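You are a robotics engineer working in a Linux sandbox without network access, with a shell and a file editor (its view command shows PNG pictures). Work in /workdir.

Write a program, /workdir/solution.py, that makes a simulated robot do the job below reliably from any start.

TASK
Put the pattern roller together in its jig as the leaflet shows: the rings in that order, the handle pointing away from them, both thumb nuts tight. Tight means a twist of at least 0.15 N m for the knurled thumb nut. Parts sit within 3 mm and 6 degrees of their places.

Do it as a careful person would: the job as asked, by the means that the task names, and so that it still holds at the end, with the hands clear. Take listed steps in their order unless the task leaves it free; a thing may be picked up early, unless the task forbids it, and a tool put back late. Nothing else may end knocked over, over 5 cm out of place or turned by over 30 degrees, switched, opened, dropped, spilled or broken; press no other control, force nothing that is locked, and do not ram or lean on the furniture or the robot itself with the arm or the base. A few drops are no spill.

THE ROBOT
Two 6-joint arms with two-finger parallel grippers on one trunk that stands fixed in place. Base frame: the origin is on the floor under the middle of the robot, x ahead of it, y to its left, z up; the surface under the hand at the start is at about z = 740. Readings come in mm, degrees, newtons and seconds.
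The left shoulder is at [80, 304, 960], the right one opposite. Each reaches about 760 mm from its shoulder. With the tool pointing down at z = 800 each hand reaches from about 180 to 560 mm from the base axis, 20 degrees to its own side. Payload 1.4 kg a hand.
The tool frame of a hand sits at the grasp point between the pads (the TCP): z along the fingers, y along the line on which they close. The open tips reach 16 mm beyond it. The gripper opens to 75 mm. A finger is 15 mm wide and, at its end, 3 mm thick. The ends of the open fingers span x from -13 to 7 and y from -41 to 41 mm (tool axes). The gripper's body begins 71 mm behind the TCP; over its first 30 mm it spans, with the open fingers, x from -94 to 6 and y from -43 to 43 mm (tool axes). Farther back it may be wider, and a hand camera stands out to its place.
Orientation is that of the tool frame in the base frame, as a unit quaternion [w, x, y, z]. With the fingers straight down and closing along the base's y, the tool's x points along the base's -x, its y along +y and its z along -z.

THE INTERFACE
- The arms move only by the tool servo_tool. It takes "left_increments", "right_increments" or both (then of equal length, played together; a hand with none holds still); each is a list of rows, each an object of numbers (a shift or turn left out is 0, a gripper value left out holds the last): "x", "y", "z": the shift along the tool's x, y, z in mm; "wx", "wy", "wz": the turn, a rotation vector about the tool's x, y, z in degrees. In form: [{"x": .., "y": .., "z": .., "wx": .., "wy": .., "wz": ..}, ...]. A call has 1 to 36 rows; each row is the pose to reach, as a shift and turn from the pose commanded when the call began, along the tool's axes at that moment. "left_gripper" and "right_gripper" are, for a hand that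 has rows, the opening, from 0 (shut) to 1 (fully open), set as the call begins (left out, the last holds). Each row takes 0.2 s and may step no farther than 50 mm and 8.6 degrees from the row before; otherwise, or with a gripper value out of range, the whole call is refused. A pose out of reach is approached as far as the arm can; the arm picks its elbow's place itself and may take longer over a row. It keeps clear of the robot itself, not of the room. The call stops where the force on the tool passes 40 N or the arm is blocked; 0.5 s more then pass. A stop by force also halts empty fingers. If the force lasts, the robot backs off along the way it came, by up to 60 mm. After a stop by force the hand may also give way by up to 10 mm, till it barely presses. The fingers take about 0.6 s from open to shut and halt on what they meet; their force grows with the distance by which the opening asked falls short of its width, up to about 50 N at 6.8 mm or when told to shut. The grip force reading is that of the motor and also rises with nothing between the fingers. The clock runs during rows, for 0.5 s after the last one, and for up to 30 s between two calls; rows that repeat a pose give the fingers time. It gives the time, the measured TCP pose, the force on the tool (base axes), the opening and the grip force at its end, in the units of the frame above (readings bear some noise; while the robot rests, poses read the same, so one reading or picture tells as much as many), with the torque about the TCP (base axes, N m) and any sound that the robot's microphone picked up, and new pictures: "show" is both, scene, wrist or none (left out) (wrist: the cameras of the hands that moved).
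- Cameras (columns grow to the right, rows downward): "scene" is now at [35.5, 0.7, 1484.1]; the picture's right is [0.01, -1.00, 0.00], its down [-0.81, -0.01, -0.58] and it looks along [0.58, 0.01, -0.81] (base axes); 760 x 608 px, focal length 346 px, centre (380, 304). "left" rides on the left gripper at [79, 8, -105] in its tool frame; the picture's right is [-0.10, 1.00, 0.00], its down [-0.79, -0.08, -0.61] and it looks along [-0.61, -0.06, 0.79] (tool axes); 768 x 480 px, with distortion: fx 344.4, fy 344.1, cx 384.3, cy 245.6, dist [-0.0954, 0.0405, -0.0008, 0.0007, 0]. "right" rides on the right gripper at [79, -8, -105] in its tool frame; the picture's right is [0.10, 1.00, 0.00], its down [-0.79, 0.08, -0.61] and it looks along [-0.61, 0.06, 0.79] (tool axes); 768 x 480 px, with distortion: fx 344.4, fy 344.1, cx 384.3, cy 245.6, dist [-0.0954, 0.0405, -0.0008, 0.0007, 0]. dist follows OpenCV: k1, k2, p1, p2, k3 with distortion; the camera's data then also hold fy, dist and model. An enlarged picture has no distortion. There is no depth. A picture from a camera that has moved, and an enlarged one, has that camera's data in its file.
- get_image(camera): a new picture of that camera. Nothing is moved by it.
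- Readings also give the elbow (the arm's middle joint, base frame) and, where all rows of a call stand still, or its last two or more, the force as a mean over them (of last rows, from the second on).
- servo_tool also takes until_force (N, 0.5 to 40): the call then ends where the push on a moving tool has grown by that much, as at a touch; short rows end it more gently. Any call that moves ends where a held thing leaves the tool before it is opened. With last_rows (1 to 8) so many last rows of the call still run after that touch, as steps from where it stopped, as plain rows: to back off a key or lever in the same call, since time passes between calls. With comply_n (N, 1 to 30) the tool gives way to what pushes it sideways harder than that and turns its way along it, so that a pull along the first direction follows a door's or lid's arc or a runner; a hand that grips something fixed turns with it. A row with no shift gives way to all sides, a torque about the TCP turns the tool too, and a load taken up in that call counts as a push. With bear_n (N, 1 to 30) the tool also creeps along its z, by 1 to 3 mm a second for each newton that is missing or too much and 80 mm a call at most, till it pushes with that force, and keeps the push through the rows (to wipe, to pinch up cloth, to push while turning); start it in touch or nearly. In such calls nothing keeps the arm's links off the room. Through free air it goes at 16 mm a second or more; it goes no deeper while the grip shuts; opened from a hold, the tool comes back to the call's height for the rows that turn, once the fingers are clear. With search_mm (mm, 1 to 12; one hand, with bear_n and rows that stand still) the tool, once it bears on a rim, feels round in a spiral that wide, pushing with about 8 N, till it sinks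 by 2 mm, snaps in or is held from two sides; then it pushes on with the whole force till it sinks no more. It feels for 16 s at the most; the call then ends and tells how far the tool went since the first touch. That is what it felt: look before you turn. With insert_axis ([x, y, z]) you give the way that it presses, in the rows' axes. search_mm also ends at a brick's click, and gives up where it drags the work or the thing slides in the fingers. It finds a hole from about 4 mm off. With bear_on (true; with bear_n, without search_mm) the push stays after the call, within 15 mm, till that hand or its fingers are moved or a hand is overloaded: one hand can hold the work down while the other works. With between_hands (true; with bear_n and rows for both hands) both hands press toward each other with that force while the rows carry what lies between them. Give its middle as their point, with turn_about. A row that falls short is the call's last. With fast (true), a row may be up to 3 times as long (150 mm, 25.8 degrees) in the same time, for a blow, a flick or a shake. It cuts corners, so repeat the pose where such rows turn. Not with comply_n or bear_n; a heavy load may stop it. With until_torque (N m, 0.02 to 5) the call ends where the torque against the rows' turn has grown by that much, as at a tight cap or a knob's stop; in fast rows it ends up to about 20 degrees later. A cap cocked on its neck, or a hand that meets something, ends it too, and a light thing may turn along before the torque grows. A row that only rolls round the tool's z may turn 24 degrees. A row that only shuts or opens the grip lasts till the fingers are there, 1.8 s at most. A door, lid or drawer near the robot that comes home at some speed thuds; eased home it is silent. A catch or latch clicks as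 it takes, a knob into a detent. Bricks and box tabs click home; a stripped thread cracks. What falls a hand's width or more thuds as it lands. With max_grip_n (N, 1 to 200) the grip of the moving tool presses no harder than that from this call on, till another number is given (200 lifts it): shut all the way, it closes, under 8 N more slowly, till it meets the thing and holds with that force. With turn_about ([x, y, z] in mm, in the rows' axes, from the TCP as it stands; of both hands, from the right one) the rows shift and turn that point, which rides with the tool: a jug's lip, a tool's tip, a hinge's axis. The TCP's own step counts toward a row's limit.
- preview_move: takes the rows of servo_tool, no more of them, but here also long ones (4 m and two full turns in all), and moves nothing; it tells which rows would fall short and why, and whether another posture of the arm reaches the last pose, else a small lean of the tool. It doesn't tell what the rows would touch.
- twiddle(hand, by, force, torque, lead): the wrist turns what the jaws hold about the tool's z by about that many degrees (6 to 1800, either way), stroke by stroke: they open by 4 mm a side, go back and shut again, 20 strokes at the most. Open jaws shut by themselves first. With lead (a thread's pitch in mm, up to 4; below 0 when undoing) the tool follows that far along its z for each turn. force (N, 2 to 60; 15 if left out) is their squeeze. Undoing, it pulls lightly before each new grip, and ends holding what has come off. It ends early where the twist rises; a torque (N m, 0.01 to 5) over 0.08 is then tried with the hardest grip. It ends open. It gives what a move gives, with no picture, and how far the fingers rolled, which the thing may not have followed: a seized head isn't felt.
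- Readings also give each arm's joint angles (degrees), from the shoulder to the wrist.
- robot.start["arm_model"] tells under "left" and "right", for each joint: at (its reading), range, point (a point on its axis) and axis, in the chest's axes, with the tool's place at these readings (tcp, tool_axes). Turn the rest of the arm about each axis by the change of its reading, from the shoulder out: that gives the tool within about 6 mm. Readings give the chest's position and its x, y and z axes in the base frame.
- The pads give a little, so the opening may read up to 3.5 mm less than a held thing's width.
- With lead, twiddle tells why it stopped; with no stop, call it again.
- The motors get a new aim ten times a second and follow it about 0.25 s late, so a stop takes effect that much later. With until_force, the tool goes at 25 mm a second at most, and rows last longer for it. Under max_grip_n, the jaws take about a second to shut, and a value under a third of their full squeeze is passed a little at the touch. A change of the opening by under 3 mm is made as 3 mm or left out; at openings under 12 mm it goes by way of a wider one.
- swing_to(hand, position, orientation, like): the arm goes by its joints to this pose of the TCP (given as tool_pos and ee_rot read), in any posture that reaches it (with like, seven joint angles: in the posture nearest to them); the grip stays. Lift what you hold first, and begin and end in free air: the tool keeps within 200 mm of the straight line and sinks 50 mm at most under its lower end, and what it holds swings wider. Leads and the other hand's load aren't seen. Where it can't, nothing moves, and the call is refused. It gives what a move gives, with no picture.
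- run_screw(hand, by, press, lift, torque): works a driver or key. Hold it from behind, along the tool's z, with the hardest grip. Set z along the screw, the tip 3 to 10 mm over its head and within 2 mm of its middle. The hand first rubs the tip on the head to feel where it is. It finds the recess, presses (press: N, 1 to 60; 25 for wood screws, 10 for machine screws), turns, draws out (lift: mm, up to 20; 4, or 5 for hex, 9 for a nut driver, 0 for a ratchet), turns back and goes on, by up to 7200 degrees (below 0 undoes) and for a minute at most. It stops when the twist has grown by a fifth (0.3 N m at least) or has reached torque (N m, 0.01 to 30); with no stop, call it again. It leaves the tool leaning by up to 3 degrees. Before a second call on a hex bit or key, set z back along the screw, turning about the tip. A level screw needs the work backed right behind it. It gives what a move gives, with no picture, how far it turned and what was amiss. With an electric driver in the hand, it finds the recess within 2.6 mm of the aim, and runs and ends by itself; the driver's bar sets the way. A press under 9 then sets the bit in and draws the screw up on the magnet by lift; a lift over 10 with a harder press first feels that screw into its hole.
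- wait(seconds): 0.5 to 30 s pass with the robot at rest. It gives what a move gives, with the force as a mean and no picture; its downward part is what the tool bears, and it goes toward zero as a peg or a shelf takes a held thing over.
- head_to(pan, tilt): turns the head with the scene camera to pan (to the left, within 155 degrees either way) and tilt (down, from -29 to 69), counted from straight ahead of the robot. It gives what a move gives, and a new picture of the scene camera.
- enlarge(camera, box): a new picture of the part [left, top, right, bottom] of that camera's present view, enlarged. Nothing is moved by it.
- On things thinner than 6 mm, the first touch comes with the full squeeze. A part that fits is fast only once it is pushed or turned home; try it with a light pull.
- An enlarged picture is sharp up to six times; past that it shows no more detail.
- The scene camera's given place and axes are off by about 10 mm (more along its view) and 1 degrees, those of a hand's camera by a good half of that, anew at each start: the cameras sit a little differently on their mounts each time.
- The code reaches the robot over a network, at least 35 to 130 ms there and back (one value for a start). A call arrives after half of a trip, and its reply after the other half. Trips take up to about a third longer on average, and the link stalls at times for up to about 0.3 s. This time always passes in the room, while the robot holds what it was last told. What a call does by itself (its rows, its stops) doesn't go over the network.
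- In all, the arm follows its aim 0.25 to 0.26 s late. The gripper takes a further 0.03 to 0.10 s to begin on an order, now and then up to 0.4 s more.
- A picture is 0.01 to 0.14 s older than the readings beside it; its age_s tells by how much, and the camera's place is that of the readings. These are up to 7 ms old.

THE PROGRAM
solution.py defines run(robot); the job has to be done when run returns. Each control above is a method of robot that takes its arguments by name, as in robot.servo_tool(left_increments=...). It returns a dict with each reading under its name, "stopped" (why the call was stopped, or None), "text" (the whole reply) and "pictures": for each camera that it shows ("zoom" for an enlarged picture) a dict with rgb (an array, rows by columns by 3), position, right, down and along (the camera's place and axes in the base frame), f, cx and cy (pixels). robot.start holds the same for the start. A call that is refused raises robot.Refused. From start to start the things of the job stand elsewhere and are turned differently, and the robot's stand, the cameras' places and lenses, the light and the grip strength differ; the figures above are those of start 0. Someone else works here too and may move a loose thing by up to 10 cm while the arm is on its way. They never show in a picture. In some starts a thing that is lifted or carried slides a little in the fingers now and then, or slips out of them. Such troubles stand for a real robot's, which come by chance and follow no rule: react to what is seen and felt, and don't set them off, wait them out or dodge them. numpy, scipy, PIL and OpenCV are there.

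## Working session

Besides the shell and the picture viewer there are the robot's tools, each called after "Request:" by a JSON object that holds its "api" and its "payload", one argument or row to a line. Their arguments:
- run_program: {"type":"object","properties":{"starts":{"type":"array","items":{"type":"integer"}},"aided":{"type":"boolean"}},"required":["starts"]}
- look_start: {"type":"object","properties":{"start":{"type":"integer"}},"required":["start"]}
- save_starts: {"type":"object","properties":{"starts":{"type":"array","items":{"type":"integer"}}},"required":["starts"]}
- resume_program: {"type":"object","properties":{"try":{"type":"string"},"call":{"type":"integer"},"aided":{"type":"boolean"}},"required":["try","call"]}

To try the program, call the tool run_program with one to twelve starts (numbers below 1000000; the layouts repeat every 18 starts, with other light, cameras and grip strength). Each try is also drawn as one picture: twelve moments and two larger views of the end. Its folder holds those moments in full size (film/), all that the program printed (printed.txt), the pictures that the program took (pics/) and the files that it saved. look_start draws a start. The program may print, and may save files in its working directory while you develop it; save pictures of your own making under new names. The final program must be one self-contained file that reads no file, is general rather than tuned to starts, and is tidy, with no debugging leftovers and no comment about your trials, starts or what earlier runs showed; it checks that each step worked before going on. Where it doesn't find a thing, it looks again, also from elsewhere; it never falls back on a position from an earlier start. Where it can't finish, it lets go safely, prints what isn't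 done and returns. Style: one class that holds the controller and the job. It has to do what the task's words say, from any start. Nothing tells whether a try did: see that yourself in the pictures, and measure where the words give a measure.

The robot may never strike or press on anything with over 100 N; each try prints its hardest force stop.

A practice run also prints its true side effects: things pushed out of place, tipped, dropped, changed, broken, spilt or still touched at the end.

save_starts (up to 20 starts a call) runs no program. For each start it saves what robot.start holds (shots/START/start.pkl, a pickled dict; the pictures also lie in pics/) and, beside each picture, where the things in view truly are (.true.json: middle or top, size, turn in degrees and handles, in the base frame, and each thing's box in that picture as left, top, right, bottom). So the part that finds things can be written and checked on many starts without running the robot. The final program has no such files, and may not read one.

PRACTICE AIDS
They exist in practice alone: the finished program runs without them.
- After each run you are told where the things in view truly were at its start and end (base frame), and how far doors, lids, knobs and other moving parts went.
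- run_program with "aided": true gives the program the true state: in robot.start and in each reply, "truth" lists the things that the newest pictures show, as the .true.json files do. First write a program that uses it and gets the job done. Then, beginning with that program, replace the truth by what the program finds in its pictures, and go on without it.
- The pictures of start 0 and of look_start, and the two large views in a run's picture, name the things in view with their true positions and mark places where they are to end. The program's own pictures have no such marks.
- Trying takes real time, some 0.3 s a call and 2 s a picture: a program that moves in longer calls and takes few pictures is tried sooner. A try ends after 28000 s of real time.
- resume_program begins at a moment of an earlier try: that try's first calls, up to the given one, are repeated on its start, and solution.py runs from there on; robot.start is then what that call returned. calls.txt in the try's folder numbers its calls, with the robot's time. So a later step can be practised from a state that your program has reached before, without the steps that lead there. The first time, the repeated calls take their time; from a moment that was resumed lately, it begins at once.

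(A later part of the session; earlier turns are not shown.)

View /workdir/runs/002_start1/pics/000_scene.png

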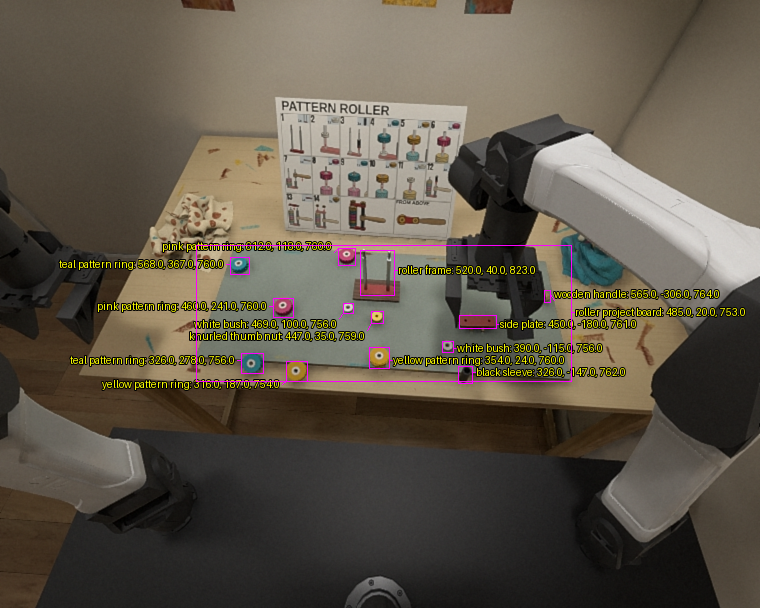

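```bash
cd /workdir; python3 - <<'E'
import json,glob
for s in range(18):
    seen={}
    for c in ('scene','left','right'):
        d=json.load(open(f'shots/{s}/pics/000_{c}.true.json'))
        for t in d['things']:
            seen[(t['name'],tuple(t['centre']))]=t
    print('---',s,len(seen))
    for (n,c),t in sorted(seen.items()):
        print('  ',n,c,t['size'],t['yaw'],t['tilt'],t['foot_top_z'], {k:v for k,v in t.items() if k not in('name','centre','size','yaw','tilt','foot_top_z','box')} or '')
E
python3 -c "import scipy,cv2,PIL,numpy;print(scipy.__version__,cv2.__version__,PIL.__version__,numpy.__version__)"; python3 -c "import matplotlib" ; python3 -c "import sklearn"; python3 -c "import torch"; which gcc g++ cc
```

```text
--- 0 16
   black sleeve (394.0, -157.0, 774.0) [18.0, 18.0, 44.0] -148.0 0 [752.0, 796.0] 
   black sleeve (503.0, -193.0, 774.0) [18.0, 18.0, 44.0] 90.0 0 [752.0, 796.0] 
   knurled thumb nut (313.0, 169.0, 759.0) [24.0, 24.0, 14.0] -179.0 0 [752.0, 766.0] 
   knurled thumb nut (379.0, 50.0, 759.0) [24.0, 24.0, 14.0] -16.0 0 [752.0, 766.0] 
   pink pattern ring (328.0, 321.0, 760.0) [40.0, 40.0, 16.0] -123.0 0 [752.0, 768.0] 
   pink pattern ring (390.0, 245.0, 760.0) [40.0, 40.0, 16.0] 171.0 0 [752.0, 768.0] 
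   roller frame (470.0, 140.0, 823.0) [76.0, 26.0, 142.0] -90.0 0 [752.0, 894.0] 
   roller project board (435.0, 120.0, 753.0) [760.0, 300.0, 26.0] -90.0 0 [740.0, 766.0] 
   side plate (400.0, -80.0, 761.0) [76.0, 26.0, 8.0] -87.0 0 [757.0, 765.0] 
   teal pattern ring (534.0, 458.0, 760.0) [40.0, 40.0, 16.0] 172.0 0 [752.0, 768.0] 
   teal pattern ring (554.0, 357.0, 760.0) [40.0, 40.0, 16.0] 101.0 0 [752.0, 768.0] 
   white bush (335.0, 240.0, 756.0) [22.0, 22.0, 8.0] -90.0 0 [752.0, 760.0] 
   white bush (556.0, 156.0, 756.0) [22.0, 22.0, 8.0] -52.0 0 [752.0, 760.0] 
   wooden handle (306.0, -98.0, 764.0) [126.0, 24.0, 24.0] 158.0 0 [751.0, 776.0] 
   yellow pattern ring (395.0, 340.0, 760.0) [40.0, 40.0, 16.0] -90.0 0 [752.0, 768.0] 
   yellow pattern ring (467.0, 230.0, 760.0) [40.0, 40.0, 16.0] -115.0 0 [752.0, 768.0] 
--- 1 16
   black sleeve (326.0, -147.0, 762.0) [18.0, 18.0, 44.0] 111.0 0 [740.0, 784.0] 
   black sleeve (447.0, -270.0, 774.0) [18.0, 18.0, 44.0] 129.0 0 [752.0, 796.0] 
   knurled thumb nut (447.0, 35.0, 759.0) [24.0, 24.0, 14.0] 80.0 0 [752.0, 766.0] 
   knurled thumb nut (667.0, -219.0, 747.0) [24.0, 24.0, 14.0] 11.0 0 [740.0, 754.0] 
   pink pattern ring (460.0, 241.0, 760.0) [40.0, 40.0, 16.0] -61.0 0 [752.0, 768.0] 
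   pink pattern ring (612.0, 118.0, 760.0) [40.0, 40.0, 16.0] -93.0 0 [752.0, 768.0] 
   roller frame (520.0, 40.0, 823.0) [76.0, 26.0, 142.0] -90.0 0 [752.0, 894.0] 
   roller project board (485.0, 20.0, 753.0) [760.0, 300.0, 26.0] -90.0 0 [740.0, 766.0] 
   side plate (450.0, -180.0, 761.0) [76.0, 26.0, 8.0] -87.0 0 [757.0, 765.0] 
   teal pattern ring (326.0, 278.0, 756.0) [40.0, 40.0, 16.0] -107.0 29 [737.0, 776.0] 
   teal pattern ring (568.0, 367.0, 760.0) [40.0, 40.0, 16.0] 51.0 0 [752.0, 768.0] 
   white bush (390.0, -115.0, 756.0) [22.0, 22.0, 8.0] 57.0 0 [752.0, 760.0] 
   white bush (469.0, 100.0, 756.0) [22.0, 22.0, 8.0] 20.0 0 [752.0, 760.0] 
   wooden handle (565.0, -306.0, 764.0) [126.0, 24.0, 24.0] -147.0 0 [752.0, 776.0] 
   yellow pattern ring (316.0, 187.0, 754.0) [40.0, 40.0, 16.0] 7.0 19 [739.0, 769.0] 
   yellow pattern ring (354.0, 24.0, 760.0) [40.0, 40.0, 16.0] -10.0 0 [752.0, 768.0] 
--- 2 16
   black sleeve (349.0, -236.0, 774.0) [18.0, 18.0, 44.0] 29.0 0 [752.0, 796.0] 
   black sleeve (398.0, -314.0, 774.0) [18.0, 18.0, 44.0] -41.0 0 [752.0, 796.0] 
   knurled thumb nut (427.0, -105.0, 759.0) [24.0, 24.0, 14.0] 40.0 0 [752.0, 766.0] 
   knurled thumb nut (487.0, -87.0, 759.0) [24.0, 24.0, 14.0] -4.0 0 [752.0, 766.0] 
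   pink pattern ring (417.0, 94.0, 760.0) [40.0, 40.0, 16.0] -95.0 0 [752.0, 768.0] 
   pink pattern ring (418.0, 172.0, 760.0) [40.0, 40.0, 16.0] -50.0 0 [752.0, 768.0] 
   roller frame (470.0, -10.0, 823.0) [76.0, 26.0, 142.0] -90.0 0 [752.0, 894.0] 
   roller project board (435.0, -30.0, 753.0) [760.0, 300.0, 26.0] -90.0 0 [740.0, 766.0] 
   side plate (400.0, -230.0, 761.0) [76.0, 26.0, 8.0] -87.0 0 [757.0, 765.0] 
   teal pattern ring (405.0, 297.0, 760.0) [40.0, 40.0, 16.0] -84.0 0 [752.0, 768.0] 
   teal pattern ring (515.0, 320.0, 760.0) [40.0, 40.0, 16.0] 144.0 0 [752.0, 768.0] 
   white bush (347.0, 44.0, 756.0) [22.0, 22.0, 8.0] -63.0 0 [752.0, 760.0] 
   white bush (563.0, -19.0, 756.0) [22.0, 22.0, 8.0] 143.0 0 [752.0, 760.0] 
   wooden handle (508.0, -204.0, 764.0) [126.0, 24.0, 24.0] -120.0 0 [752.0, 776.0] 
   yellow pattern ring (318.0, 169.0, 760.0) [40.0, 40.0, 16.0] 36.0 0 [752.0, 768.0] 
   yellow pattern ring (564.0, 84.0, 760.0) [40.0, 40.0, 16.0] 172.0 0 [752.0, 768.0] 
--- 3 16
   black sleeve (451.0, -345.0, 774.0) [18.0, 18.0, 44.0] 144.0 0 [752.0, 796.0] 
   black sleeve (454.0, -304.0, 774.0) [18.0, 18.0, 44.0] -48.0 0 [752.0, 796.0] 
   knurled thumb nut (342.0, -202.0, 759.0) [24.0, 24.0, 14.0] -131.0 0 [752.0, 766.0] 
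   knurled thumb nut (527.0, -184.0, 759.0) [24.0, 24.0, 14.0] -56.0 0 [752.0, 766.0] 
   pink pattern ring (341.0, 11.0, 760.0) [40.0, 40.0, 16.0] 104.0 0 [752.0, 768.0] 
   pink pattern ring (408.0, 127.0, 760.0) [40.0, 40.0, 16.0] -95.0 0 [752.0, 768.0] 
   roller frame (420.0, -60.0, 823.0) [76.0, 26.0, 142.0] -90.0 0 [752.0, 894.0] 
   roller project board (385.0, -80.0, 753.0) [760.0, 300.0, 26.0] -90.0 0 [740.0, 766.0] 
   side plate (350.0, -280.0, 761.0) [76.0, 26.0, 8.0] -87.0 0 [757.0, 765.0] 
   teal pattern ring (254.0, 181.0, 760.0) [40.0, 40.0, 16.0] 116.0 0 [752.0, 768.0] 
   teal pattern ring (528.0, 217.0, 760.0) [40.0, 40.0, 16.0] -21.0 0 [752.0, 768.0] 
   white bush (441.0, 29.0, 756.0) [22.0, 22.0, 8.0] -75.0 0 [752.0, 760.0] 
   white bush (463.0, -57.0, 756.0) [22.0, 22.0, 8.0] 107.0 0 [752.0, 760.0] 
   wooden handle (491.0, -420.0, 764.0) [126.0, 24.0, 24.0] 33.0 0 [752.0, 776.0] 
   yellow pattern ring (216.0, 91.0, 754.0) [40.0, 40.0, 16.0] -34.0 19 [737.0, 771.0] 
   yellow pattern ring (495.0, 71.0, 760.0) [40.0, 40.0, 16.0] -155.0 0 [752.0, 768.0] 
--- 4 15
   black sleeve (456.0, -198.0, 774.0) [18.0, 18.0, 44.0] -114.0 0 [752.0, 796.0] 
   black sleeve (600.0, -280.0, 774.0) [18.0, 18.0, 44.0] 124.0 0 [752.0, 796.0] 
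   knurled thumb nut (571.0, -45.0, 759.0) [24.0, 24.0, 14.0] -35.0 0 [752.0, 766.0] 
   knurled thumb nut (625.0, -87.0, 759.0) [24.0, 24.0, 14.0] -143.0 0 [752.0, 766.0] 
   pink pattern ring (503.0, 289.0, 760.0) [40.0, 40.0, 16.0] -132.0 0 [752.0, 768.0] 
   pink pattern ring (617.0, 220.0, 760.0) [40.0, 40.0, 16.0] 78.0 0 [752.0, 768.0] 
   roller frame (520.0, 90.0, 823.0) [76.0, 26.0, 142.0] -90.0 0 [752.0, 894.0] 
   roller project board (485.0, 70.0, 753.0) [760.0, 300.0, 26.0] -90.0 0 [740.0, 766.0] 
   side plate (450.0, -130.0, 761.0) [76.0, 26.0, 8.0] -87.0 0 [757.0, 765.0] 
   teal pattern ring (382.0, 357.0, 760.0) [40.0, 40.0, 16.0] -18.0 0 [752.0, 768.0] 
   white bush (513.0, 175.0, 756.0) [22.0, 22.0, 8.0] -178.0 0 [752.0, 760.0] 
   white bush (599.0, 46.0, 756.0) [22.0, 22.0, 8.0] 137.0 0 [752.0, 760.0] 
   wooden handle (510.0, -131.0, 764.0) [126.0, 24.0, 24.0] -93.0 0 [752.0, 776.0] 
   yellow pattern ring (349.0, 267.0, 760.0) [40.0, 40.0, 16.0] 179.0 0 [752.0, 768.0] 
   yellow pattern ring (353.0, 68.0, 760.0) [40.0, 40.0, 16.0] -35.0 0 [752.0, 768.0] 
--- 5 16
   black sleeve (264.0, -154.0, 774.0) [18.0, 18.0, 44.0] -9.0 0 [752.0, 796.0] 
   black sleeve (450.0, -327.0, 774.0) [18.0, 18.0, 44.0] 103.0 0 [752.0, 796.0] 
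   knurled thumb nut (476.0, -11.0, 759.0) [24.0, 24.0, 14.0] -126.0 0 [752.0, 766.0] 
   knurled thumb nut (481.0, -69.0, 759.0) [24.0, 24.0, 14.0] -68.0 0 [752.0, 766.0] 
   pink pattern ring (241.0, 139.0, 760.0) [40.0, 40.0, 16.0] -16.0 0 [752.0, 768.0] 
   pink pattern ring (477.0, 198.0, 760.0) [40.0, 40.0, 16.0] 76.0 0 [752.0, 768.0] 
   roller frame (420.0, 40.0, 823.0) [76.0, 26.0, 142.0] -90.0 0 [752.0, 894.0] 
   roller project board (385.0, 20.0, 753.0) [760.0, 300.0, 26.0] -90.0 0 [740.0, 766.0] 
   side plate (350.0, -180.0, 761.0) [76.0, 26.0, 8.0] -87.0 0 [757.0, 765.0] 
   teal pattern ring (282.0, 356.0, 760.0) [40.0, 40.0, 16.0] -131.0 0 [752.0, 768.0] 
   teal pattern ring (520.0, 287.0, 760.0) [40.0, 40.0, 16.0] -128.0 0 [752.0, 768.0] 
   white bush (307.0, 98.0, 756.0) [22.0, 22.0, 8.0] -147.0 0 [752.0, 760.0] 
   white bush (362.0, 28.0, 756.0) [22.0, 22.0, 8.0] 169.0 0 [752.0, 760.0] 
   wooden handle (410.0, -181.0, 764.0) [126.0, 24.0, 24.0] -93.0 0 [752.0, 776.0] 
   yellow pattern ring (277.0, 226.0, 760.0) [40.0, 40.0, 16.0] -40.0 0 [752.0, 768.0] 
   yellow pattern ring (463.0, 127.0, 760.0) [40.0, 40.0, 16.0] 38.0 0 [752.0, 768.0] 
--- 6 16
   black sleeve (462.0, -213.0, 774.0) [18.0, 18.0, 44.0] -121.0 0 [752.0, 796.0] 
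   black sleeve (541.0, -216.0, 774.0) [18.0, 18.0, 44.0] -51.0 0 [752.0, 796.0] 
   knurled thumb nut (371.0, 79.0, 759.0) [24.0, 24.0, 14.0] 158.0 0 [752.0, 766.0] 
   knurled thumb nut (572.0, -79.0, 759.0) [24.0, 24.0, 14.0] -96.0 0 [752.0, 766.0] 
   pink pattern ring (304.0, 350.0, 760.0) [40.0, 40.0, 16.0] 66.0 0 [752.0, 768.0] 
   pink pattern ring (567.0, 198.0, 760.0) [40.0, 40.0, 16.0] -142.0 0 [752.0, 768.0] 
   roller frame (470.0, 140.0, 823.0) [76.0, 26.0, 142.0] -90.0 0 [752.0, 894.0] 
   roller project board (435.0, 120.0, 753.0) [760.0, 300.0, 26.0] -90.0 0 [740.0, 766.0] 
   side plate (400.0, -80.0, 761.0) [76.0, 26.0, 8.0] -87.0 0 [757.0, 765.0] 
   teal pattern ring (346.0, 445.0, 760.0) [40.0, 40.0, 16.0] 115.0 0 [752.0, 768.0] 
   teal pattern ring (537.0, 481.0, 760.0) [40.0, 40.0, 16.0] 25.0 0 [752.0, 768.0] 
   white bush (299.0, 207.0, 756.0) [22.0, 22.0, 8.0] -161.0 0 [752.0, 760.0] 
   white bush (378.0, 168.0, 756.0) [22.0, 22.0, 8.0] 59.0 0 [752.0, 760.0] 
   wooden handle (460.0, -81.0, 764.0) [126.0, 24.0, 24.0] -93.0 0 [752.0, 776.0] 
   yellow pattern ring (392.0, 244.0, 760.0) [40.0, 40.0, 16.0] 66.0 0 [752.0, 768.0] 
   yellow pattern ring (435.0, 322.0, 760.0) [40.0, 40.0, 16.0] -167.0 0 [752.0, 768.0] 
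--- 7 16
   black sleeve (402.0, -290.0, 774.0) [18.0, 18.0, 44.0] -67.0 0 [752.0, 796.0] 
   black sleeve (597.0, -328.0, 774.0) [18.0, 18.0, 44.0] 93.0 0 [752.0, 796.0] 
   knurled thumb nut (369.0, -33.0, 759.0) [24.0, 24.0, 14.0] -77.0 0 [752.0, 766.0] 
   knurled thumb nut (584.0, -126.0, 759.0) [24.0, 24.0, 14.0] -39.0 0 [752.0, 766.0] 
   pink pattern ring (450.0, 110.0, 760.0) [40.0, 40.0, 16.0] -90.0 0 [752.0, 768.0] 
   pink pattern ring (546.0, 125.0, 760.0) [40.0, 40.0, 16.0] 77.0 0 [752.0, 768.0] 
   roller frame (520.0, -10.0, 823.0) [76.0, 26.0, 142.0] -90.0 0 [752.0, 894.0] 
   roller project board (485.0, -30.0, 753.0) [760.0, 300.0, 26.0] -90.0 0 [740.0, 766.0] 
   side plate (450.0, -230.0, 761.0) [76.0, 26.0, 8.0] -87.0 0 [757.0, 765.0] 
   teal pattern ring (477.0, 314.0, 760.0) [40.0, 40.0, 16.0] -19.0 0 [752.0, 768.0] 
   teal pattern ring (555.0, 323.0, 760.0) [40.0, 40.0, 16.0] -73.0 0 [752.0, 768.0] 
   white bush (336.0, 51.0, 756.0) [22.0, 22.0, 8.0] -164.0 0 [752.0, 760.0] 
   white bush (535.0, -108.0, 756.0) [22.0, 22.0, 8.0] 166.0 0 [752.0, 760.0] 
   wooden handle (572.0, -204.0, 764.0) [126.0, 24.0, 24.0] 5.0 0 [752.0, 776.0] 
   yellow pattern ring (376.0, 153.0, 760.0) [40.0, 40.0, 16.0] -82.0 0 [752.0, 768.0] 
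   yellow pattern ring (604.0, 58.0, 760.0) [40.0, 40.0, 16.0] 163.0 0 [752.0, 768.0] 
--- 8 16
   black sleeve (315.0, -235.0, 774.0) [18.0, 18.0, 44.0] 92.0 0 [752.0, 796.0] 
   black sleeve (540.0, -146.0, 774.0) [18.0, 18.0, 44.0] 84.0 0 [752.0, 796.0] 
   knurled thumb nut (325.0, 13.0, 759.0) [24.0, 24.0, 14.0] -92.0 0 [752.0, 766.0] 
   knurled thumb nut (537.0, -104.0, 759.0) [24.0, 24.0, 14.0] 68.0 0 [752.0, 766.0] 
   pink pattern ring (466.0, 228.0, 760.0) [40.0, 40.0, 16.0] -166.0 0 [752.0, 768.0] 
   pink pattern ring (521.0, 107.0, 760.0) [40.0, 40.0, 16.0] -2.0 0 [752.0, 768.0] 
   roller frame (470.0, 40.0, 823.0) [76.0, 26.0, 142.0] -90.0 0 [752.0, 894.0] 
   roller project board (435.0, 20.0, 753.0) [760.0, 300.0, 26.0] -90.0 0 [740.0, 766.0] 
   side plate (400.0, -180.0, 761.0) [76.0, 26.0, 8.0] -87.0 0 [757.0, 765.0] 
   teal pattern ring (363.0, 411.0, 756.0) [40.0, 40.0, 16.0] 51.0 25 [737.0, 775.0] 
   teal pattern ring (459.0, 383.0, 760.0) [40.0, 40.0, 16.0] 168.0 0 [752.0, 768.0] 
   white bush (461.0, 165.0, 756.0) [22.0, 22.0, 8.0] 72.0 0 [752.0, 760.0] 
   white bush (504.0, -38.0, 756.0) [22.0, 22.0, 8.0] -153.0 0 [752.0, 760.0] 
   wooden handle (479.0, -258.0, 764.0) [126.0, 24.0, 24.0] 58.0 0 [752.0, 776.0] 
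   yellow pattern ring (278.0, 213.0, 757.0) [40.0, 40.0, 16.0] 60.0 31 [736.0, 778.0] 
   yellow pattern ring (559.0, 190.0, 760.0) [40.0, 40.0, 16.0] 53.0 0 [752.0, 768.0] 
--- 9 16
   black sleeve (429.0, -90.0, 774.0) [18.0, 18.0, 44.0] -49.0 0 [752.0, 796.0] 
   black sleeve (438.0, -138.0, 774.0) [18.0, 18.0, 44.0] -144.0 0 [752.0, 796.0] 
   knurled thumb nut (562.0, -67.0, 759.0) [24.0, 24.0, 14.0] 77.0 0 [752.0, 766.0] 
   knurled thumb nut (663.0, -61.0, 759.0) [24.0, 24.0, 14.0] -117.0 0 [752.0, 766.0] 
   pink pattern ring (577.0, 277.0, 760.0) [40.0, 40.0, 16.0] 85.0 0 [752.0, 768.0] 
   pink pattern ring (619.0, 207.0, 760.0) [40.0, 40.0, 16.0] -128.0 0 [752.0, 768.0] 
   roller frame (570.0, 90.0, 823.0) [76.0, 26.0, 142.0] -90.0 0 [752.0, 894.0] 
   roller project board (535.0, 70.0, 753.0) [760.0, 300.0, 26.0] -90.0 0 [740.0, 766.0] 
   side plate (500.0, -130.0, 761.0) [76.0, 26.0, 8.0] -87.0 0 [757.0, 765.0] 
   teal pattern ring (420.0, 431.0, 760.0) [40.0, 40.0, 16.0] 139.0 0 [752.0, 768.0] 
   teal pattern ring (507.0, 436.0, 760.0) [40.0, 40.0, 16.0] -73.0 0 [752.0, 768.0] 
   white bush (559.0, 215.0, 756.0) [22.0, 22.0, 8.0] 131.0 0 [752.0, 760.0] 
   white bush (622.0, 77.0, 756.0) [22.0, 22.0, 8.0] 31.0 0 [752.0, 760.0] 
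   wooden handle (358.0, -119.0, 752.0) [126.0, 24.0, 24.0] -92.0 90 [740.0, 764.0] 
   yellow pattern ring (439.0, 283.0, 760.0) [40.0, 40.0, 16.0] 53.0 0 [752.0, 768.0] 
   yellow pattern ring (511.0, 149.0, 760.0) [40.0, 40.0, 16.0] -90.0 0 [752.0, 768.0] 
--- 10 16
   black sleeve (454.0, -111.0, 774.0) [18.0, 18.0, 44.0] -18.0 0 [752.0, 796.0] 
   black sleeve (516.0, -93.0, 774.0) [18.0, 18.0, 44.0] 14.0 0 [752.0, 796.0] 
   knurled thumb nut (379.0, 83.0, 759.0) [24.0, 24.0, 14.0] 61.0 0 [752.0, 766.0] 
   knurled thumb nut (529.0, -6.0, 759.0) [24.0, 24.0, 14.0] 78.0 0 [752.0, 766.0] 
   pink pattern ring (292.0, 113.0, 760.0) [40.0, 40.0, 16.0] 31.0 0 [752.0, 768.0] 
   pink pattern ring (510.0, 289.0, 760.0) [40.0, 40.0, 16.0] 116.0 0 [752.0, 768.0] 
   roller frame (470.0, 90.0, 823.0) [76.0, 26.0, 142.0] -90.0 0 [752.0, 894.0] 
   roller project board (435.0, 70.0, 753.0) [760.0, 300.0, 26.0] -90.0 0 [740.0, 766.0] 
   side plate (400.0, -130.0, 761.0) [76.0, 26.0, 8.0] -87.0 0 [757.0, 765.0] 
   teal pattern ring (293.0, 318.0, 760.0) [40.0, 40.0, 16.0] 14.0 0 [752.0, 768.0] 
   teal pattern ring (560.0, 365.0, 760.0) [40.0, 40.0, 16.0] -143.0 0 [752.0, 768.0] 
   white bush (287.0, -65.0, 756.0) [22.0, 22.0, 8.0] -73.0 0 [752.0, 760.0] 
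   white bush (389.0, 130.0, 756.0) [22.0, 22.0, 8.0] 130.0 0 [752.0, 760.0] 
   wooden handle (525.0, -268.0, 764.0) [126.0, 24.0, 24.0] -44.0 0 [752.0, 776.0] 
   yellow pattern ring (365.0, 295.0, 760.0) [40.0, 40.0, 16.0] 149.0 0 [752.0, 768.0] 
   yellow pattern ring (527.0, 142.0, 760.0) [40.0, 40.0, 16.0] 45.0 0 [752.0, 768.0] 
--- 11 16
   black sleeve (319.0, -159.0, 762.0) [18.0, 18.0, 44.0] 155.0 0 [740.0, 784.0] 
   black sleeve (604.0, -284.0, 774.0) [18.0, 18.0, 44.0] 138.0 0 [752.0, 796.0] 
   knurled thumb nut (477.0, 1.0, 759.0) [24.0, 24.0, 14.0] -86.0 0 [752.0, 766.0] 
   knurled thumb nut (531.0, -43.0, 759.0) [24.0, 24.0, 14.0] 34.0 0 [752.0, 766.0] 
   pink pattern ring (345.0, 166.0, 760.0) [40.0, 40.0, 16.0] -106.0 0 [752.0, 768.0] 
   pink pattern ring (553.0, 239.0, 760.0) [40.0, 40.0, 16.0] -19.0 0 [752.0, 768.0] 
   roller frame (520.0, 40.0, 823.0) [76.0, 26.0, 142.0] -90.0 0 [752.0, 894.0] 
   roller project board (485.0, 20.0, 753.0) [760.0, 300.0, 26.0] -90.0 0 [740.0, 766.0] 
   side plate (450.0, -180.0, 761.0) [76.0, 26.0, 8.0] -87.0 0 [757.0, 765.0] 
   teal pattern ring (340.0, 310.0, 760.0) [40.0, 40.0, 16.0] 121.0 0 [752.0, 768.0] 
   teal pattern ring (622.0, 260.0, 760.0) [40.0, 40.0, 16.0] 41.0 0 [752.0, 768.0] 
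   white bush (419.0, 75.0, 756.0) [22.0, 22.0, 8.0] -90.0 0 [752.0, 760.0] 
   white bush (588.0, 149.0, 756.0) [22.0, 22.0, 8.0] -172.0 0 [752.0, 760.0] 
   wooden handle (510.0, -181.0, 764.0) [126.0, 24.0, 24.0] -93.0 0 [752.0, 776.0] 
   yellow pattern ring (350.0, 81.0, 760.0) [40.0, 40.0, 16.0] -49.0 0 [752.0, 768.0] 
   yellow pattern ring (423.0, 231.0, 760.0) [40.0, 40.0, 16.0] -135.0 0 [752.0, 768.0] 
--- 12 16
   black sleeve (554.0, -265.0, 774.0) [18.0, 18.0, 44.0] -116.0 0 [752.0, 796.0] 
   black sleeve (603.0, -255.0, 774.0) [18.0, 18.0, 44.0] -173.0 0 [752.0, 796.0] 
   knurled thumb nut (472.0, -63.0, 759.0) [24.0, 24.0, 14.0] -49.0 0 [752.0, 766.0] 
   knurled thumb nut (563.0, -22.0, 759.0) [24.0, 24.0, 14.0] 142.0 0 [752.0, 766.0] 
   pink pattern ring (455.0, 111.0, 760.0) [40.0, 40.0, 16.0] -13.0 0 [752.0, 768.0] 
   pink pattern ring (503.0, 181.0, 760.0) [40.0, 40.0, 16.0] 119.0 0 [752.0, 768.0] 
   roller frame (520.0, 40.0, 823.0) [76.0, 26.0, 142.0] -90.0 0 [752.0, 894.0] 
   roller project board (485.0, 20.0, 753.0) [760.0, 300.0, 26.0] -90.0 0 [740.0, 766.0] 
   side plate (450.0, -180.0, 761.0) [76.0, 26.0, 8.0] -87.0 0 [757.0, 765.0] 
   teal pattern ring (380.0, 391.0, 760.0) [40.0, 40.0, 16.0] 21.0 0 [752.0, 768.0] 
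   teal pattern ring (465.0, 316.0, 760.0) [40.0, 40.0, 16.0] 104.0 0 [752.0, 768.0] 
   white bush (607.0, 92.0, 756.0) [22.0, 22.0, 8.0] -57.0 0 [752.0, 760.0] 
   white bush (613.0, -81.0, 756.0) [22.0, 22.0, 8.0] -8.0 0 [752.0, 760.0] 
   wooden handle (530.0, -319.0, 764.0) [126.0, 24.0, 24.0] -173.0 0 [752.0, 776.0] 
   yellow pattern ring (337.0, 29.0, 760.0) [40.0, 40.0, 16.0] 9.0 0 [752.0, 768.0] 
   yellow pattern ring (378.0, 188.0, 760.0) [40.0, 40.0, 16.0] -166.0 0 [752.0, 768.0] 
--- 13 16
   black sleeve (465.0, -255.0, 774.0) [18.0, 18.0, 44.0] -57.0 0 [752.0, 796.0] 
   black sleeve (557.0, -279.0, 774.0) [18.0, 18.0, 44.0] 140.0 0 [752.0, 796.0] 
   knurled thumb nut (374.0, -24.0, 759.0) [24.0, 24.0, 14.0] 137.0 0 [752.0, 766.0] 
   knurled thumb nut (506.0, -31.0, 759.0) [24.0, 24.0, 14.0] 85.0 0 [752.0, 766.0] 
   pink pattern ring (447.0, 245.0, 760.0) [40.0, 40.0, 16.0] -4.0 0 [752.0, 768.0] 
   pink pattern ring (551.0, 251.0, 760.0) [40.0, 40.0, 16.0] -167.0 0 [752.0, 768.0] 
   roller frame (470.0, 90.0, 823.0) [76.0, 26.0, 142.0] -90.0 0 [752.0, 894.0] 
   roller project board (435.0, 70.0, 753.0) [760.0, 300.0, 26.0] -90.0 0 [740.0, 766.0] 
   side plate (400.0, -130.0, 761.0) [76.0, 26.0, 8.0] -87.0 0 [757.0, 765.0] 
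   teal pattern ring (459.0, 438.0, 760.0) [40.0, 40.0, 16.0] -19.0 0 [752.0, 768.0] 
   teal pattern ring (543.0, 377.0, 760.0) [40.0, 40.0, 16.0] -30.0 0 [752.0, 768.0] 
   white bush (393.0, 114.0, 756.0) [22.0, 22.0, 8.0] -114.0 0 [752.0, 760.0] 
   white bush (402.0, 162.0, 756.0) [22.0, 22.0, 8.0] 17.0 0 [752.0, 760.0] 
   wooden handle (469.0, -154.0, 764.0) [126.0, 24.0, 24.0] -78.0 0 [752.0, 776.0] 
   yellow pattern ring (307.0, 244.0, 760.0) [40.0, 40.0, 16.0] -130.0 0 [752.0, 768.0] 
   yellow pattern ring (537.0, 174.0, 760.0) [40.0, 40.0, 16.0] 79.0 0 [752.0, 768.0] 
--- 14 16
   black sleeve (284.0, -202.0, 774.0) [18.0, 18.0, 44.0] -146.0 0 [752.0, 796.0] 
   black sleeve (300.0, -81.0, 774.0) [18.0, 18.0, 44.0] -142.0 0 [752.0, 796.0] 
   knurled thumb nut (290.0, -2.0, 759.0) [24.0, 24.0, 14.0] -111.0 0 [752.0, 766.0] 
   knurled thumb nut (304.0, 51.0, 759.0) [24.0, 24.0, 14.0] -117.0 0 [752.0, 766.0] 
   pink pattern ring (237.0, 49.0, 760.0) [40.0, 40.0, 16.0] 174.0 0 [752.0, 768.0] 
   pink pattern ring (468.0, 280.0, 760.0) [40.0, 40.0, 16.0] 37.0 0 [752.0, 768.0] 
   roller frame (420.0, 90.0, 823.0) [76.0, 26.0, 142.0] -90.0 0 [752.0, 894.0] 
   roller project board (385.0, 70.0, 753.0) [760.0, 300.0, 26.0] -90.0 0 [740.0, 766.0] 
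   side plate (350.0, -130.0, 761.0) [76.0, 26.0, 8.0] -87.0 0 [757.0, 765.0] 
   teal pattern ring (357.0, 432.0, 760.0) [40.0, 40.0, 16.0] 30.0 0 [752.0, 768.0] 
   teal pattern ring (480.0, 384.0, 760.0) [40.0, 40.0, 16.0] 124.0 0 [752.0, 768.0] 
   white bush (326.0, 138.0, 756.0) [22.0, 22.0, 8.0] 89.0 0 [752.0, 760.0] 
   white bush (476.0, 144.0, 756.0) [22.0, 22.0, 8.0] 34.0 0 [752.0, 760.0] 
   wooden handle (410.0, -131.0, 764.0) [126.0, 24.0, 24.0] -93.0 0 [752.0, 776.0] 
   yellow pattern ring (229.0, 290.0, 758.0) [40.0, 40.0, 16.0] 78.0 36 [737.0, 779.0] 
   yellow pattern ring (241.0, 143.0, 760.0) [40.0, 40.0, 16.0] 178.0 0 [752.0, 768.0] 
--- 15 15
   black sleeve (341.0, -100.0, 774.0) [18.0, 18.0, 44.0] 105.0 0 [752.0, 796.0] 
   black sleeve (475.0, -232.0, 774.0) [18.0, 18.0, 44.0] -5.0 0 [752.0, 796.0] 
   knurled thumb nut (514.0, -10.0, 759.0) [24.0, 24.0, 14.0] 71.0 0 [752.0, 766.0] 
   knurled thumb nut (572.0, 28.0, 759.0) [24.0, 24.0, 14.0] -116.0 0 [752.0, 766.0] 
   pink pattern ring (399.0, 206.0, 760.0) [40.0, 40.0, 16.0] -116.0 0 [752.0, 768.0] 
   pink pattern ring (579.0, 278.0, 760.0) [40.0, 40.0, 16.0] 47.0 0 [752.0, 768.0] 
   side plate (450.0, -130.0, 761.0) [76.0, 26.0, 8.0] -87.0 0 [757.0, 765.0] 
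   teal pattern ring (416.0, 399.0, 760.0) [40.0, 40.0, 16.0] 145.0 0 [752.0, 768.0] 
   teal pattern ring (597.0, 424.0, 760.0) [40.0, 40.0, 16.0] -53.0 0 [752.0, 768.0] 
1.16.1 4.12.0 12.3.0 2.3.5Traceback (most recent call last):
  File "<stdin>", line 10, in <module>
KeyError: 'size'
Traceback (most recent call last):
  File "<string>", line 1, in <module>
    import matplotlib
ModuleNotFoundError: No module named 'matplotlib'
Traceback (most recent call last):
  File "<string>", line 1, in <module>
    import sklearn
ModuleNotFoundError: No module named 'sklearn'
Traceback (most recent call last):
  File "<string>", line 1, in <module>
    import torch
ModuleNotFoundError: No module named 'torch'
which: no gcc in (/usr/local/sbin:/usr/local/bin:/usr/sbin:/usr/bin:/sbin:/bin)
which: no g++ in (/usr/local/sbin:/usr/local/bin:/usr/sbin:/usr/bin:/sbin:/bin)
which: no cc in (/usr/local/sbin:/usr/local/bin:/usr/sbin:/usr/bin:/sbin:/bin)
```

```bash
cd /workdir; python3 - <<'E'
import json,glob,pickle
for s in range(15,18):
    seen={}
    for c in ('scene','left','right'):
        d=json.load(open(f'shots/{s}/pics/000_{c}.true.json'))
        for t in d['things']:
            if 'size' not in t: print(t); continue
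            seen[(t['name'],tuple(t['centre']))]=t
    print('---',s,len(seen))
    for (n,c),t in sorted(seen.items()):
        print('  ',n,c,t['yaw'],t['tilt'],t['foot_top_z'])
for s in range(18):
    d=pickle.load(open(f'shots/{s}/start.pkl','rb'))
    print(s,d['left_tool_pos'],d['right_tool_pos'],d['head pan, tilt'],d['chest position'],d['pictures']['scene']['f'],d['pictures']['left']['f'],d['pictures']['right']['f'])
from PIL import Image
W=Image.new('RGB',(3*760,2*608))
for i,s in enumerate([2,3,4,9,14,15]):
    W.paste(Image.open(f'shots/{s}/pics/000_scene.png'),((i%3)*760,(i//3)*608))
W.save('pics/m.png')
E
cat > solution.py <<'E'
import numpy as np
def run(robot):
    s=robot.start
    for h,y in (('left',420),('right',-420)):
        r=robot.swing_to(hand=h,position=[250,y,1000],orientation=[0,0,1,0])
        print(r['text'])
    r=robot.head_to(pan=0,tilt=45)
    print(r['text'])
    r=robot.enlarge(camera='scene',box=[270,150,500,334])
    print(r['text'], r['pictures']['zoom']['rgb'].shape, {k:v for k,v in r['pictures']['zoom'].items() if k!='rgb'})
    for b in ([270,160,390,256],[370,160,490,256],[270,230,390,326],[370,230,490,326],[310,310,430,406],[400,310,560,438],[220,310,340,406]):
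        r=robot.enlarge(camera='scene',box=b)
E
```

```text
{'name': 'teal t-shirt', 'centre': [679.0, -446.0, 772.0], 'corners': [[572.0, -445.0, 750.0], [723.0, -562.0, 750.0], [788.0, -469.0, 742.0], [604.0, -347.0, 743.0]], 'top_z': 850.0, 'own_corners': [[591.0, -454.0, 742.0], [664.0, -441.0, 741.0], [724.0, -544.0, 741.0], [620.0, -370.0, 741.0]], 'lies_open': 0.21, 'neck': [766.0, -469.0, 742.0], 'box': [534, 291, 604, 354]}
{'name': 'teal t-shirt', 'centre': [679.0, -446.0, 772.0], 'corners': [[572.0, -445.0, 750.0], [723.0, -562.0, 750.0], [788.0, -469.0, 742.0], [604.0, -347.0, 743.0]], 'top_z': 850.0, 'own_corners': [[591.0, -454.0, 742.0], [664.0, -441.0, 741.0], [724.0, -544.0, 741.0], [620.0, -370.0, 741.0]], 'lies_open': 0.21, 'neck': [766.0, -469.0, 742.0]}
{'name': 'teal t-shirt', 'centre': [679.0, -446.0, 772.0], 'corners': [[572.0, -445.0, 750.0], [723.0, -562.0, 750.0], [788.0, -469.0, 742.0], [604.0, -347.0, 743.0]], 'top_z': 850.0, 'own_corners': [[591.0, -454.0, 742.0], [664.0, -441.0, 741.0], [724.0, -544.0, 741.0], [620.0, -370.0, 741.0]], 'lies_open': 0.21, 'neck': [766.0, -469.0, 742.0], 'box': [277, 286, 403, 385]}
--- 15 14
   black sleeve (341.0, -100.0, 774.0) 105.0 0 [752.0, 796.0]
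   black sleeve (475.0, -232.0, 774.0) -5.0 0 [752.0, 796.0]
   knurled thumb nut (514.0, -10.0, 759.0) 71.0 0 [752.0, 766.0]
   knurled thumb nut (572.0, 28.0, 759.0) -116.0 0 [752.0, 766.0]
   pink pattern ring (399.0, 206.0, 760.0) -116.0 0 [752.0, 768.0]
   pink pattern ring (579.0, 278.0, 760.0) 47.0 0 [752.0, 768.0]
   side plate (450.0, -130.0, 761.0) -87.0 0 [757.0, 765.0]
   teal pattern ring (416.0, 399.0, 760.0) 145.0 0 [752.0, 768.0]
   teal pattern ring (597.0, 424.0, 760.0) -53.0 0 [752.0, 768.0]
   white bush (445.0, -45.0, 756.0) -167.0 0 [752.0, 760.0]
   white bush (611.0, 175.0, 756.0) 103.0 0 [752.0, 760.0]
   wooden handle (510.0, -131.0, 764.0) -93.0 0 [752.0, 776.0]
   yellow pattern ring (329.0, 254.0, 757.0) 89.0 33 [740.0, 775.0]
   yellow pattern ring (496.0, 216.0, 760.0) 180.0 0 [752.0, 768.0]
{'name': 'teal t-shirt', 'centre': [579.0, -596.0, 772.0], 'corners': [[473.0, -594.0, 750.0], [623.0, -712.0, 750.0], [688.0, -618.0, 742.0], [504.0, -497.0, 743.0]], 'top_z': 850.0, 'own_corners': [[492.0, -603.0, 742.0], [564.0, -591.0, 741.0], [624.0, -694.0, 741.0], [520.0, -520.0, 741.0]], 'lies_open': 0.21, 'neck': [666.0, -619.0, 742.0], 'box': [491, 186, 551, 249]}
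{'name': 'teal t-shirt', 'centre': [579.0, -596.0, 772.0], 'corners': [[473.0, -594.0, 750.0], [623.0, -712.0, 750.0], [688.0, -618.0, 742.0], [504.0, -497.0, 743.0]], 'top_z': 850.0, 'own_corners': [[492.0, -603.0, 742.0], [564.0, -591.0, 741.0], [624.0, -694.0, 741.0], [520.0, -520.0, 741.0]], 'lies_open': 0.21, 'neck': [666.0, -619.0, 742.0], 'box': [-13, 308, 80, 426]}
{'name': 'teal t-shirt', 'centre': [579.0, -596.0, 772.0], 'corners': [[473.0, -594.0, 750.0], [623.0, -712.0, 750.0], [688.0, -618.0, 742.0], [504.0, -497.0, 743.0]], 'top_z': 850.0, 'own_corners': [[492.0, -603.0, 742.0], [564.0, -591.0, 741.0], [624.0, -694.0, 741.0], [520.0, -520.0, 741.0]], 'lies_open': 0.21, 'neck': [666.0, -619.0, 742.0], 'box': [271, 258, 365, 370]}
--- 16 15
   black sleeve (451.0, -248.0, 774.0) -169.0 0 [752.0, 796.0]
   black sleeve (457.0, -405.0, 774.0) 33.0 0 [752.0, 796.0]
   knurled thumb nut (334.0, -150.0, 759.0) 37.0 0 [752.0, 766.0]
   knurled thumb nut (454.0, -197.0, 759.0) 84.0 0 [752.0, 766.0]
   pink pattern ring (359.0, 112.0, 760.0) 60.0 0 [752.0, 768.0]
   pink pattern ring (390.0, 20.0, 760.0) -176.0 0 [752.0, 768.0]
   roller frame (420.0, -60.0, 823.0) -90.0 0 [752.0, 894.0]
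   roller project board (385.0, -80.0, 753.0) -90.0 0 [740.0, 766.0]
   side plate (350.0, -280.0, 761.0) -87.0 0 [757.0, 765.0]
   teal pattern ring (296.0, 155.0, 760.0) 176.0 0 [752.0, 768.0]
   white bush (250.0, 50.0, 756.0) 33.0 0 [752.0, 760.0]
   white bush (526.0, -219.0, 756.0) -33.0 0 [752.0, 760.0]
   wooden handle (428.0, -355.0, 764.0) 171.0 0 [752.0, 776.0]
   yellow pattern ring (228.0, 128.0, 757.0) -47.0 31 [735.0, 778.0]
   yellow pattern ring (479.0, -3.0, 760.0) -178.0 0 [752.0, 768.0]
--- 17 16
   black sleeve (347.0, -178.0, 774.0) 94.0 0 [752.0, 796.0]
   black sleeve (512.0, -141.0, 774.0) 101.0 0 [752.0, 796.0]
   knurled thumb nut (469.0, -41.0, 759.0) 177.0 0 [752.0, 766.0]
   knurled thumb nut (581.0, -117.0, 759.0) -94.0 0 [752.0, 766.0]
   pink pattern ring (402.0, 220.0, 760.0) -105.0 0 [752.0, 768.0]
   pink pattern ring (422.0, 115.0, 760.0) 174.0 0 [752.0, 768.0]
   roller frame (470.0, 40.0, 823.0) -90.0 0 [752.0, 894.0]
   roller project board (435.0, 20.0, 753.0) -90.0 0 [740.0, 766.0]
   side plate (400.0, -180.0, 761.0) -87.0 0 [757.0, 765.0]
   teal pattern ring (294.0, 306.0, 760.0) 46.0 0 [752.0, 768.0]
   teal pattern ring (377.0, 409.0, 756.0) 46.0 27 [736.0, 776.0]
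   white bush (559.0, 134.0, 756.0) -25.0 0 [752.0, 760.0]
   white bush (571.0, -72.0, 756.0) 157.0 0 [752.0, 760.0]
   wooden handle (503.0, -232.0, 764.0) -165.0 0 [752.0, 776.0]
   yellow pattern ring (276.0, 188.0, 756.0) -77.0 29 [737.0, 775.0]
   yellow pattern ring (297.0, 19.0, 760.0) 77.0 0 [752.0, 768.0]
0 [284.6, 358.6, 997.0] [272.4, -1.4, 997.3] [0.5, 54.4] [0.2, -0.1, 959.9] 345.7 344.4 344.4
1 [256.4, 467.6, 996.6] [310.8, -122.2, 997.0] [3.2, 57.7] [0.2, -0.0, 959.9] 383.1 344.4 344.4
2 [297.2, 151.5, 997.2] [259.4, -84.3, 997.5] [-1.6, 60.8] [-0.1, 0.0, 960.1] 322.3 344.4 344.4
3 [280.0, 431.7, 1016.9] [302.2, -142.2, 997.1] [-17.1, 61.5] [-0.0, -0.0, 960.0] 364.5 344.4 344.4
4 [331.3, 214.9, 997.2] [287.7, -420.0, 995.4] [14.8, 54.3] [-0.1, -0.0, 960.0] 309.8 344.4 344.4
5 [297.4, 155.5, 996.9] [273.9, -441.5, 995.5] [13.5, 55.9] [-0.1, 0.1, 960.0] 287.9 344.4 344.4
6 [283.9, 275.0, 996.9] [305.4, -381.8, 996.1] [10.3, 61.8] [0.1, -0.1, 959.8] 368.5 344.4 344.4
7 [306.7, 133.8, 997.4] [307.4, -129.0, 997.3] [5.1, 58.7] [0.0, -0.2, 959.9] 353.0 344.4 344.4
8 [321.7, 228.0, 997.2] [281.9, -431.7, 995.6] [11.1, 61.3] [-0.2, 0.0, 960.1] 390.4 344.4 344.4
9 [304.6, 250.8, 997.4] [290.6, -414.1, 1017.7] [20.1, 61.0] [0.0, -0.1, 960.0] 358.3 344.4 344.4
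10 [312.5, 240.8, 997.0] [288.1, -422.4, 996.1] [2.9, 61.8] [0.0, -0.0, 960.2] 345.5 344.4 344.4
11 [322.7, 226.8, 997.1] [282.1, -428.4, 994.9] [-1.1, 59.7] [0.0, -0.0, 960.0] 317.2 344.4 344.4
12 [284.2, 176.2, 997.3] [269.0, -448.3, 998.0] [4.9, 60.4] [-0.1, -0.1, 960.1] 357.9 344.4 344.4
13 [315.3, 236.2, 996.8] [284.3, -425.1, 993.9] [7.0, 68.6] [-0.1, 0.1, 959.9] 326.3 344.4 344.4
14 [273.7, 285.2, 997.1] [273.1, -16.1, 997.3] [10.1, 64.0] [0.2, 0.1, 960.2] 329.3 344.4 344.4
15 [215.6, 502.3, 1023.3] [293.4, -410.1, 995.4] [10.6, 50.2] [0.2, 0.1, 960.1] 303.4 344.4 344.4
16 [266.3, 59.7, 997.4] [232.5, -490.7, 997.2] [-12.8, 62.2] [0.0, 0.0, 960.1] 297.8 344.4 344.4
17 [300.8, 145.0, 997.2] [282.6, -430.8, 1027.1] [14.6, 59.6] [-0.0, 0.0, 960.1] 290.3 344.4 344.4
```

Request:
{"api": "run_program", "payload": {
  "starts": [1]
}}

```text
start 1: the program ran to its end; ended at 4 s after 11 calls; force stops 0; side effects: none; picture: runs/003_start1/film.png
truly, at the start (base frame, mm): white bush middle [469.0, 100.0, 756.0], turned 20.0 degrees; teal pattern ring middle [326.0, 278.0, 756.0], turned -107.0 degrees; yellow pattern ring middle [354.0, 24.0, 760.0], turned -10.0 degrees; pink pattern ring middle [460.0, 241.0, 760.0], turned -61.0 degrees; pink pattern ring middle [612.0, 118.0, 760.0], turned -93.0 degrees; teal pattern ring middle [568.0, 367.0, 760.0], turned 51.0 degrees; yellow pattern ring middle [316.0, 187.0, 754.0], turned 7.0 degrees; white bush middle [390.0, -115.0, 756.0], turned 57.0 degrees; black sleeve middle [326.0, -147.0, 762.0], turned 111.0 degrees; black sleeve middle [447.0, -270.0, 774.0], turned 129.0 degrees; wooden handle middle [565.0, -306.0, 764.0], turned -147.0 degrees; side plate middle [450.0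, -180.0, 761.0], turned -87.0 degrees; knurled thumb nut middle [667.0, -219.0, 747.0], turned 11.0 degrees; knurled thumb nut middle [447.0, 35.0, 759.0], turned 80.0 degrees; roller project board middle [485.0, 20.0, 753.0], turned -90.0 degrees; roller frame middle [520.0, 40.0, 823.0], turned -90.0 degrees
truly, at the end (base frame, mm): white bush middle [469.0, 100.0, 756.0], turned 20.0 degrees; teal pattern ring middle [326.0, 278.0, 756.0], turned -107.0 degrees; yellow pattern ring middle [354.0, 24.0, 760.0], turned -10.0 degrees; pink pattern ring middle [460.0, 241.0, 760.0], turned -61.0 degrees; pink pattern ring middle [612.0, 118.0, 760.0], turned -93.0 degrees; teal pattern ring middle [568.0, 367.0, 760.0], turned 51.0 degrees; yellow pattern ring middle [316.0, 187.0, 754.0], turned 7.0 degrees; white bush middle [390.0, -115.0, 756.0], turned 57.0 degrees; black sleeve middle [326.0, -147.0, 762.0], turned 111.0 degrees; black sleeve middle [447.0, -270.0, 774.0], turned 129.0 degrees; wooden handle middle [565.0, -306.0, 764.0], turned -147.0 degrees; side plate middle [450.0, -180.0, 761.0], turned -87.0 degrees; knurled thumb nut middle [667.0, -219.0, 747.0], turned 11.0 degrees; knurled thumb nut middle [447.0, 35.0, 759.0], turned 80.0 degrees
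.9
left_tool_pos: [250.4, 420.6, 999.8]
left_ee_rot: [0.001, 0.001, 1.0, 0.001]
left_wrist_force: [3.8, 2.2, 3.1]
left_ft_torque: [0.0, 0.04, -0.06]
left_gripper_width: 75.0
left_grip_force: 0.1
left_joint angles: [-27.2, -1.8, 0.0, 101.9, 79.8, 90.1, -27.3]
left_elbow: [70.1, 304.9, 1224.1]
right_tool_pos: [310.8, -122.3, 997.0]
right_ee_rot: [0.001, -0.002, 1.0, 0.003]
right_wrist_force: [0.4, -0.5, 0.3]
right_ft_torque: [0.01, -0.02, -0.02]
right_gripper_width: 75.0
right_grip_force: 0.0
right_joint angles: [31.0, 15.8, 0.0, 82.6, 81.3, 89.7, 30.8]
right_elbow: [139.0, -252.9, 1213.8]
chest position: [0.2, -0.0, 959.9]
chest axes: [[1.0, 0.0, 0.0], [0.0, 1.0, 0.0], [0.0, 0.0, 1.0]]
head pan, tilt: [3.2, 57.7]
time_s: 2.3
left_tool_pos: [250.4, 420.1, 999.7]
left_ee_rot: [0.0, 0.001, 1.0, 0.001]
left_wrist_force: [1.3, 1.5, 0.4]
left_ft_torque: [0.02, 0.02, -0.04]
left_gripper_width: 75.0
left_grip_force: 0.0
left_joint angles: [-27.1, -1.8, 0.0, 101.9, 79.9, 90.1, -27.1]
left_elbow: [70.1, 304.9, 1224.1]
right_tool_pos: [250.5, -421.2, 999.7]
right_ee_rot: [0.001, 0.0, 1.0, -0.001]
right_wrist_force: [3.6, -1.2, 2.0]
right_ft_torque: [-0.04, 0.02, -0.01]
right_gripper_width: 75.0
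right_grip_force: 0.1
right_joint angles: [-27.3, -1.8, 0.0, 101.8, 79.8, 90.1, -27.3]
right_elbow: [70.1, -305.2, 1224.0]
chest position: [0.2, -0.0, 959.9]
chest axes: [[1.0, -0.0001, 0.0], [0.0001, 1.0, 0.0], [0.0, 0.0, 1.0]]
head pan, tilt: [3.2, 57.7]
time_s: 3.5
left_tool_pos: [250.3, 420.2, 999.7]
left_ee_rot: [0.0, 0.0, 1.0, 0.001]
left_wrist_force: [2.1, 0.9, 0.8]
left_ft_torque: [-0.02, -0.01, -0.04]
left_gripper_width: 75.0
left_grip_force: 0.1
left_joint angles: [-27.1, -1.8, 0.0, 101.9, 79.9, 90.1, -27.2]
left_elbow: [70.1, 304.9, 1224.1]
right_tool_pos: [250.7, -420.7, 999.6]
right_ee_rot: [0.0, -0.001, 1.0, -0.002]
right_wrist_force: [1.8, -2.8, 1.5]
right_ft_torque: [-0.01, 0.0, -0.02]
right_gripper_width: 75.0
right_grip_force: 0.0
right_joint angles: [-27.1, -1.8, 0.0, 101.9, 79.8, 90.2, -27.2]
right_elbow: [70.1, -305.2, 1224.0]
chest position: [0.2, -0.0, 959.9]
chest axes: [[1.0, 0.0, 0.0], [0.0, 1.0, 0.0], [0.0, 0.0, 1.0]]
head pan, tilt: [-0.1, 45.0]
3.30 times; it has an f, cx and cy of its own (608, 760, 3) {'position': array([ 4.6000e+01, -1.0000e-01,  1.4983e+03]), 'right': array([-0.0012, -1.    ,  0.    ]), 'down': array([-0.7072,  0.0009, -0.707 ]), 'along': array([ 0.707 , -0.0009, -0.7072]), 'f': 1265.8, 'cx': 363.5, 'cy': 508.9, 'age_s': 0.041}
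```

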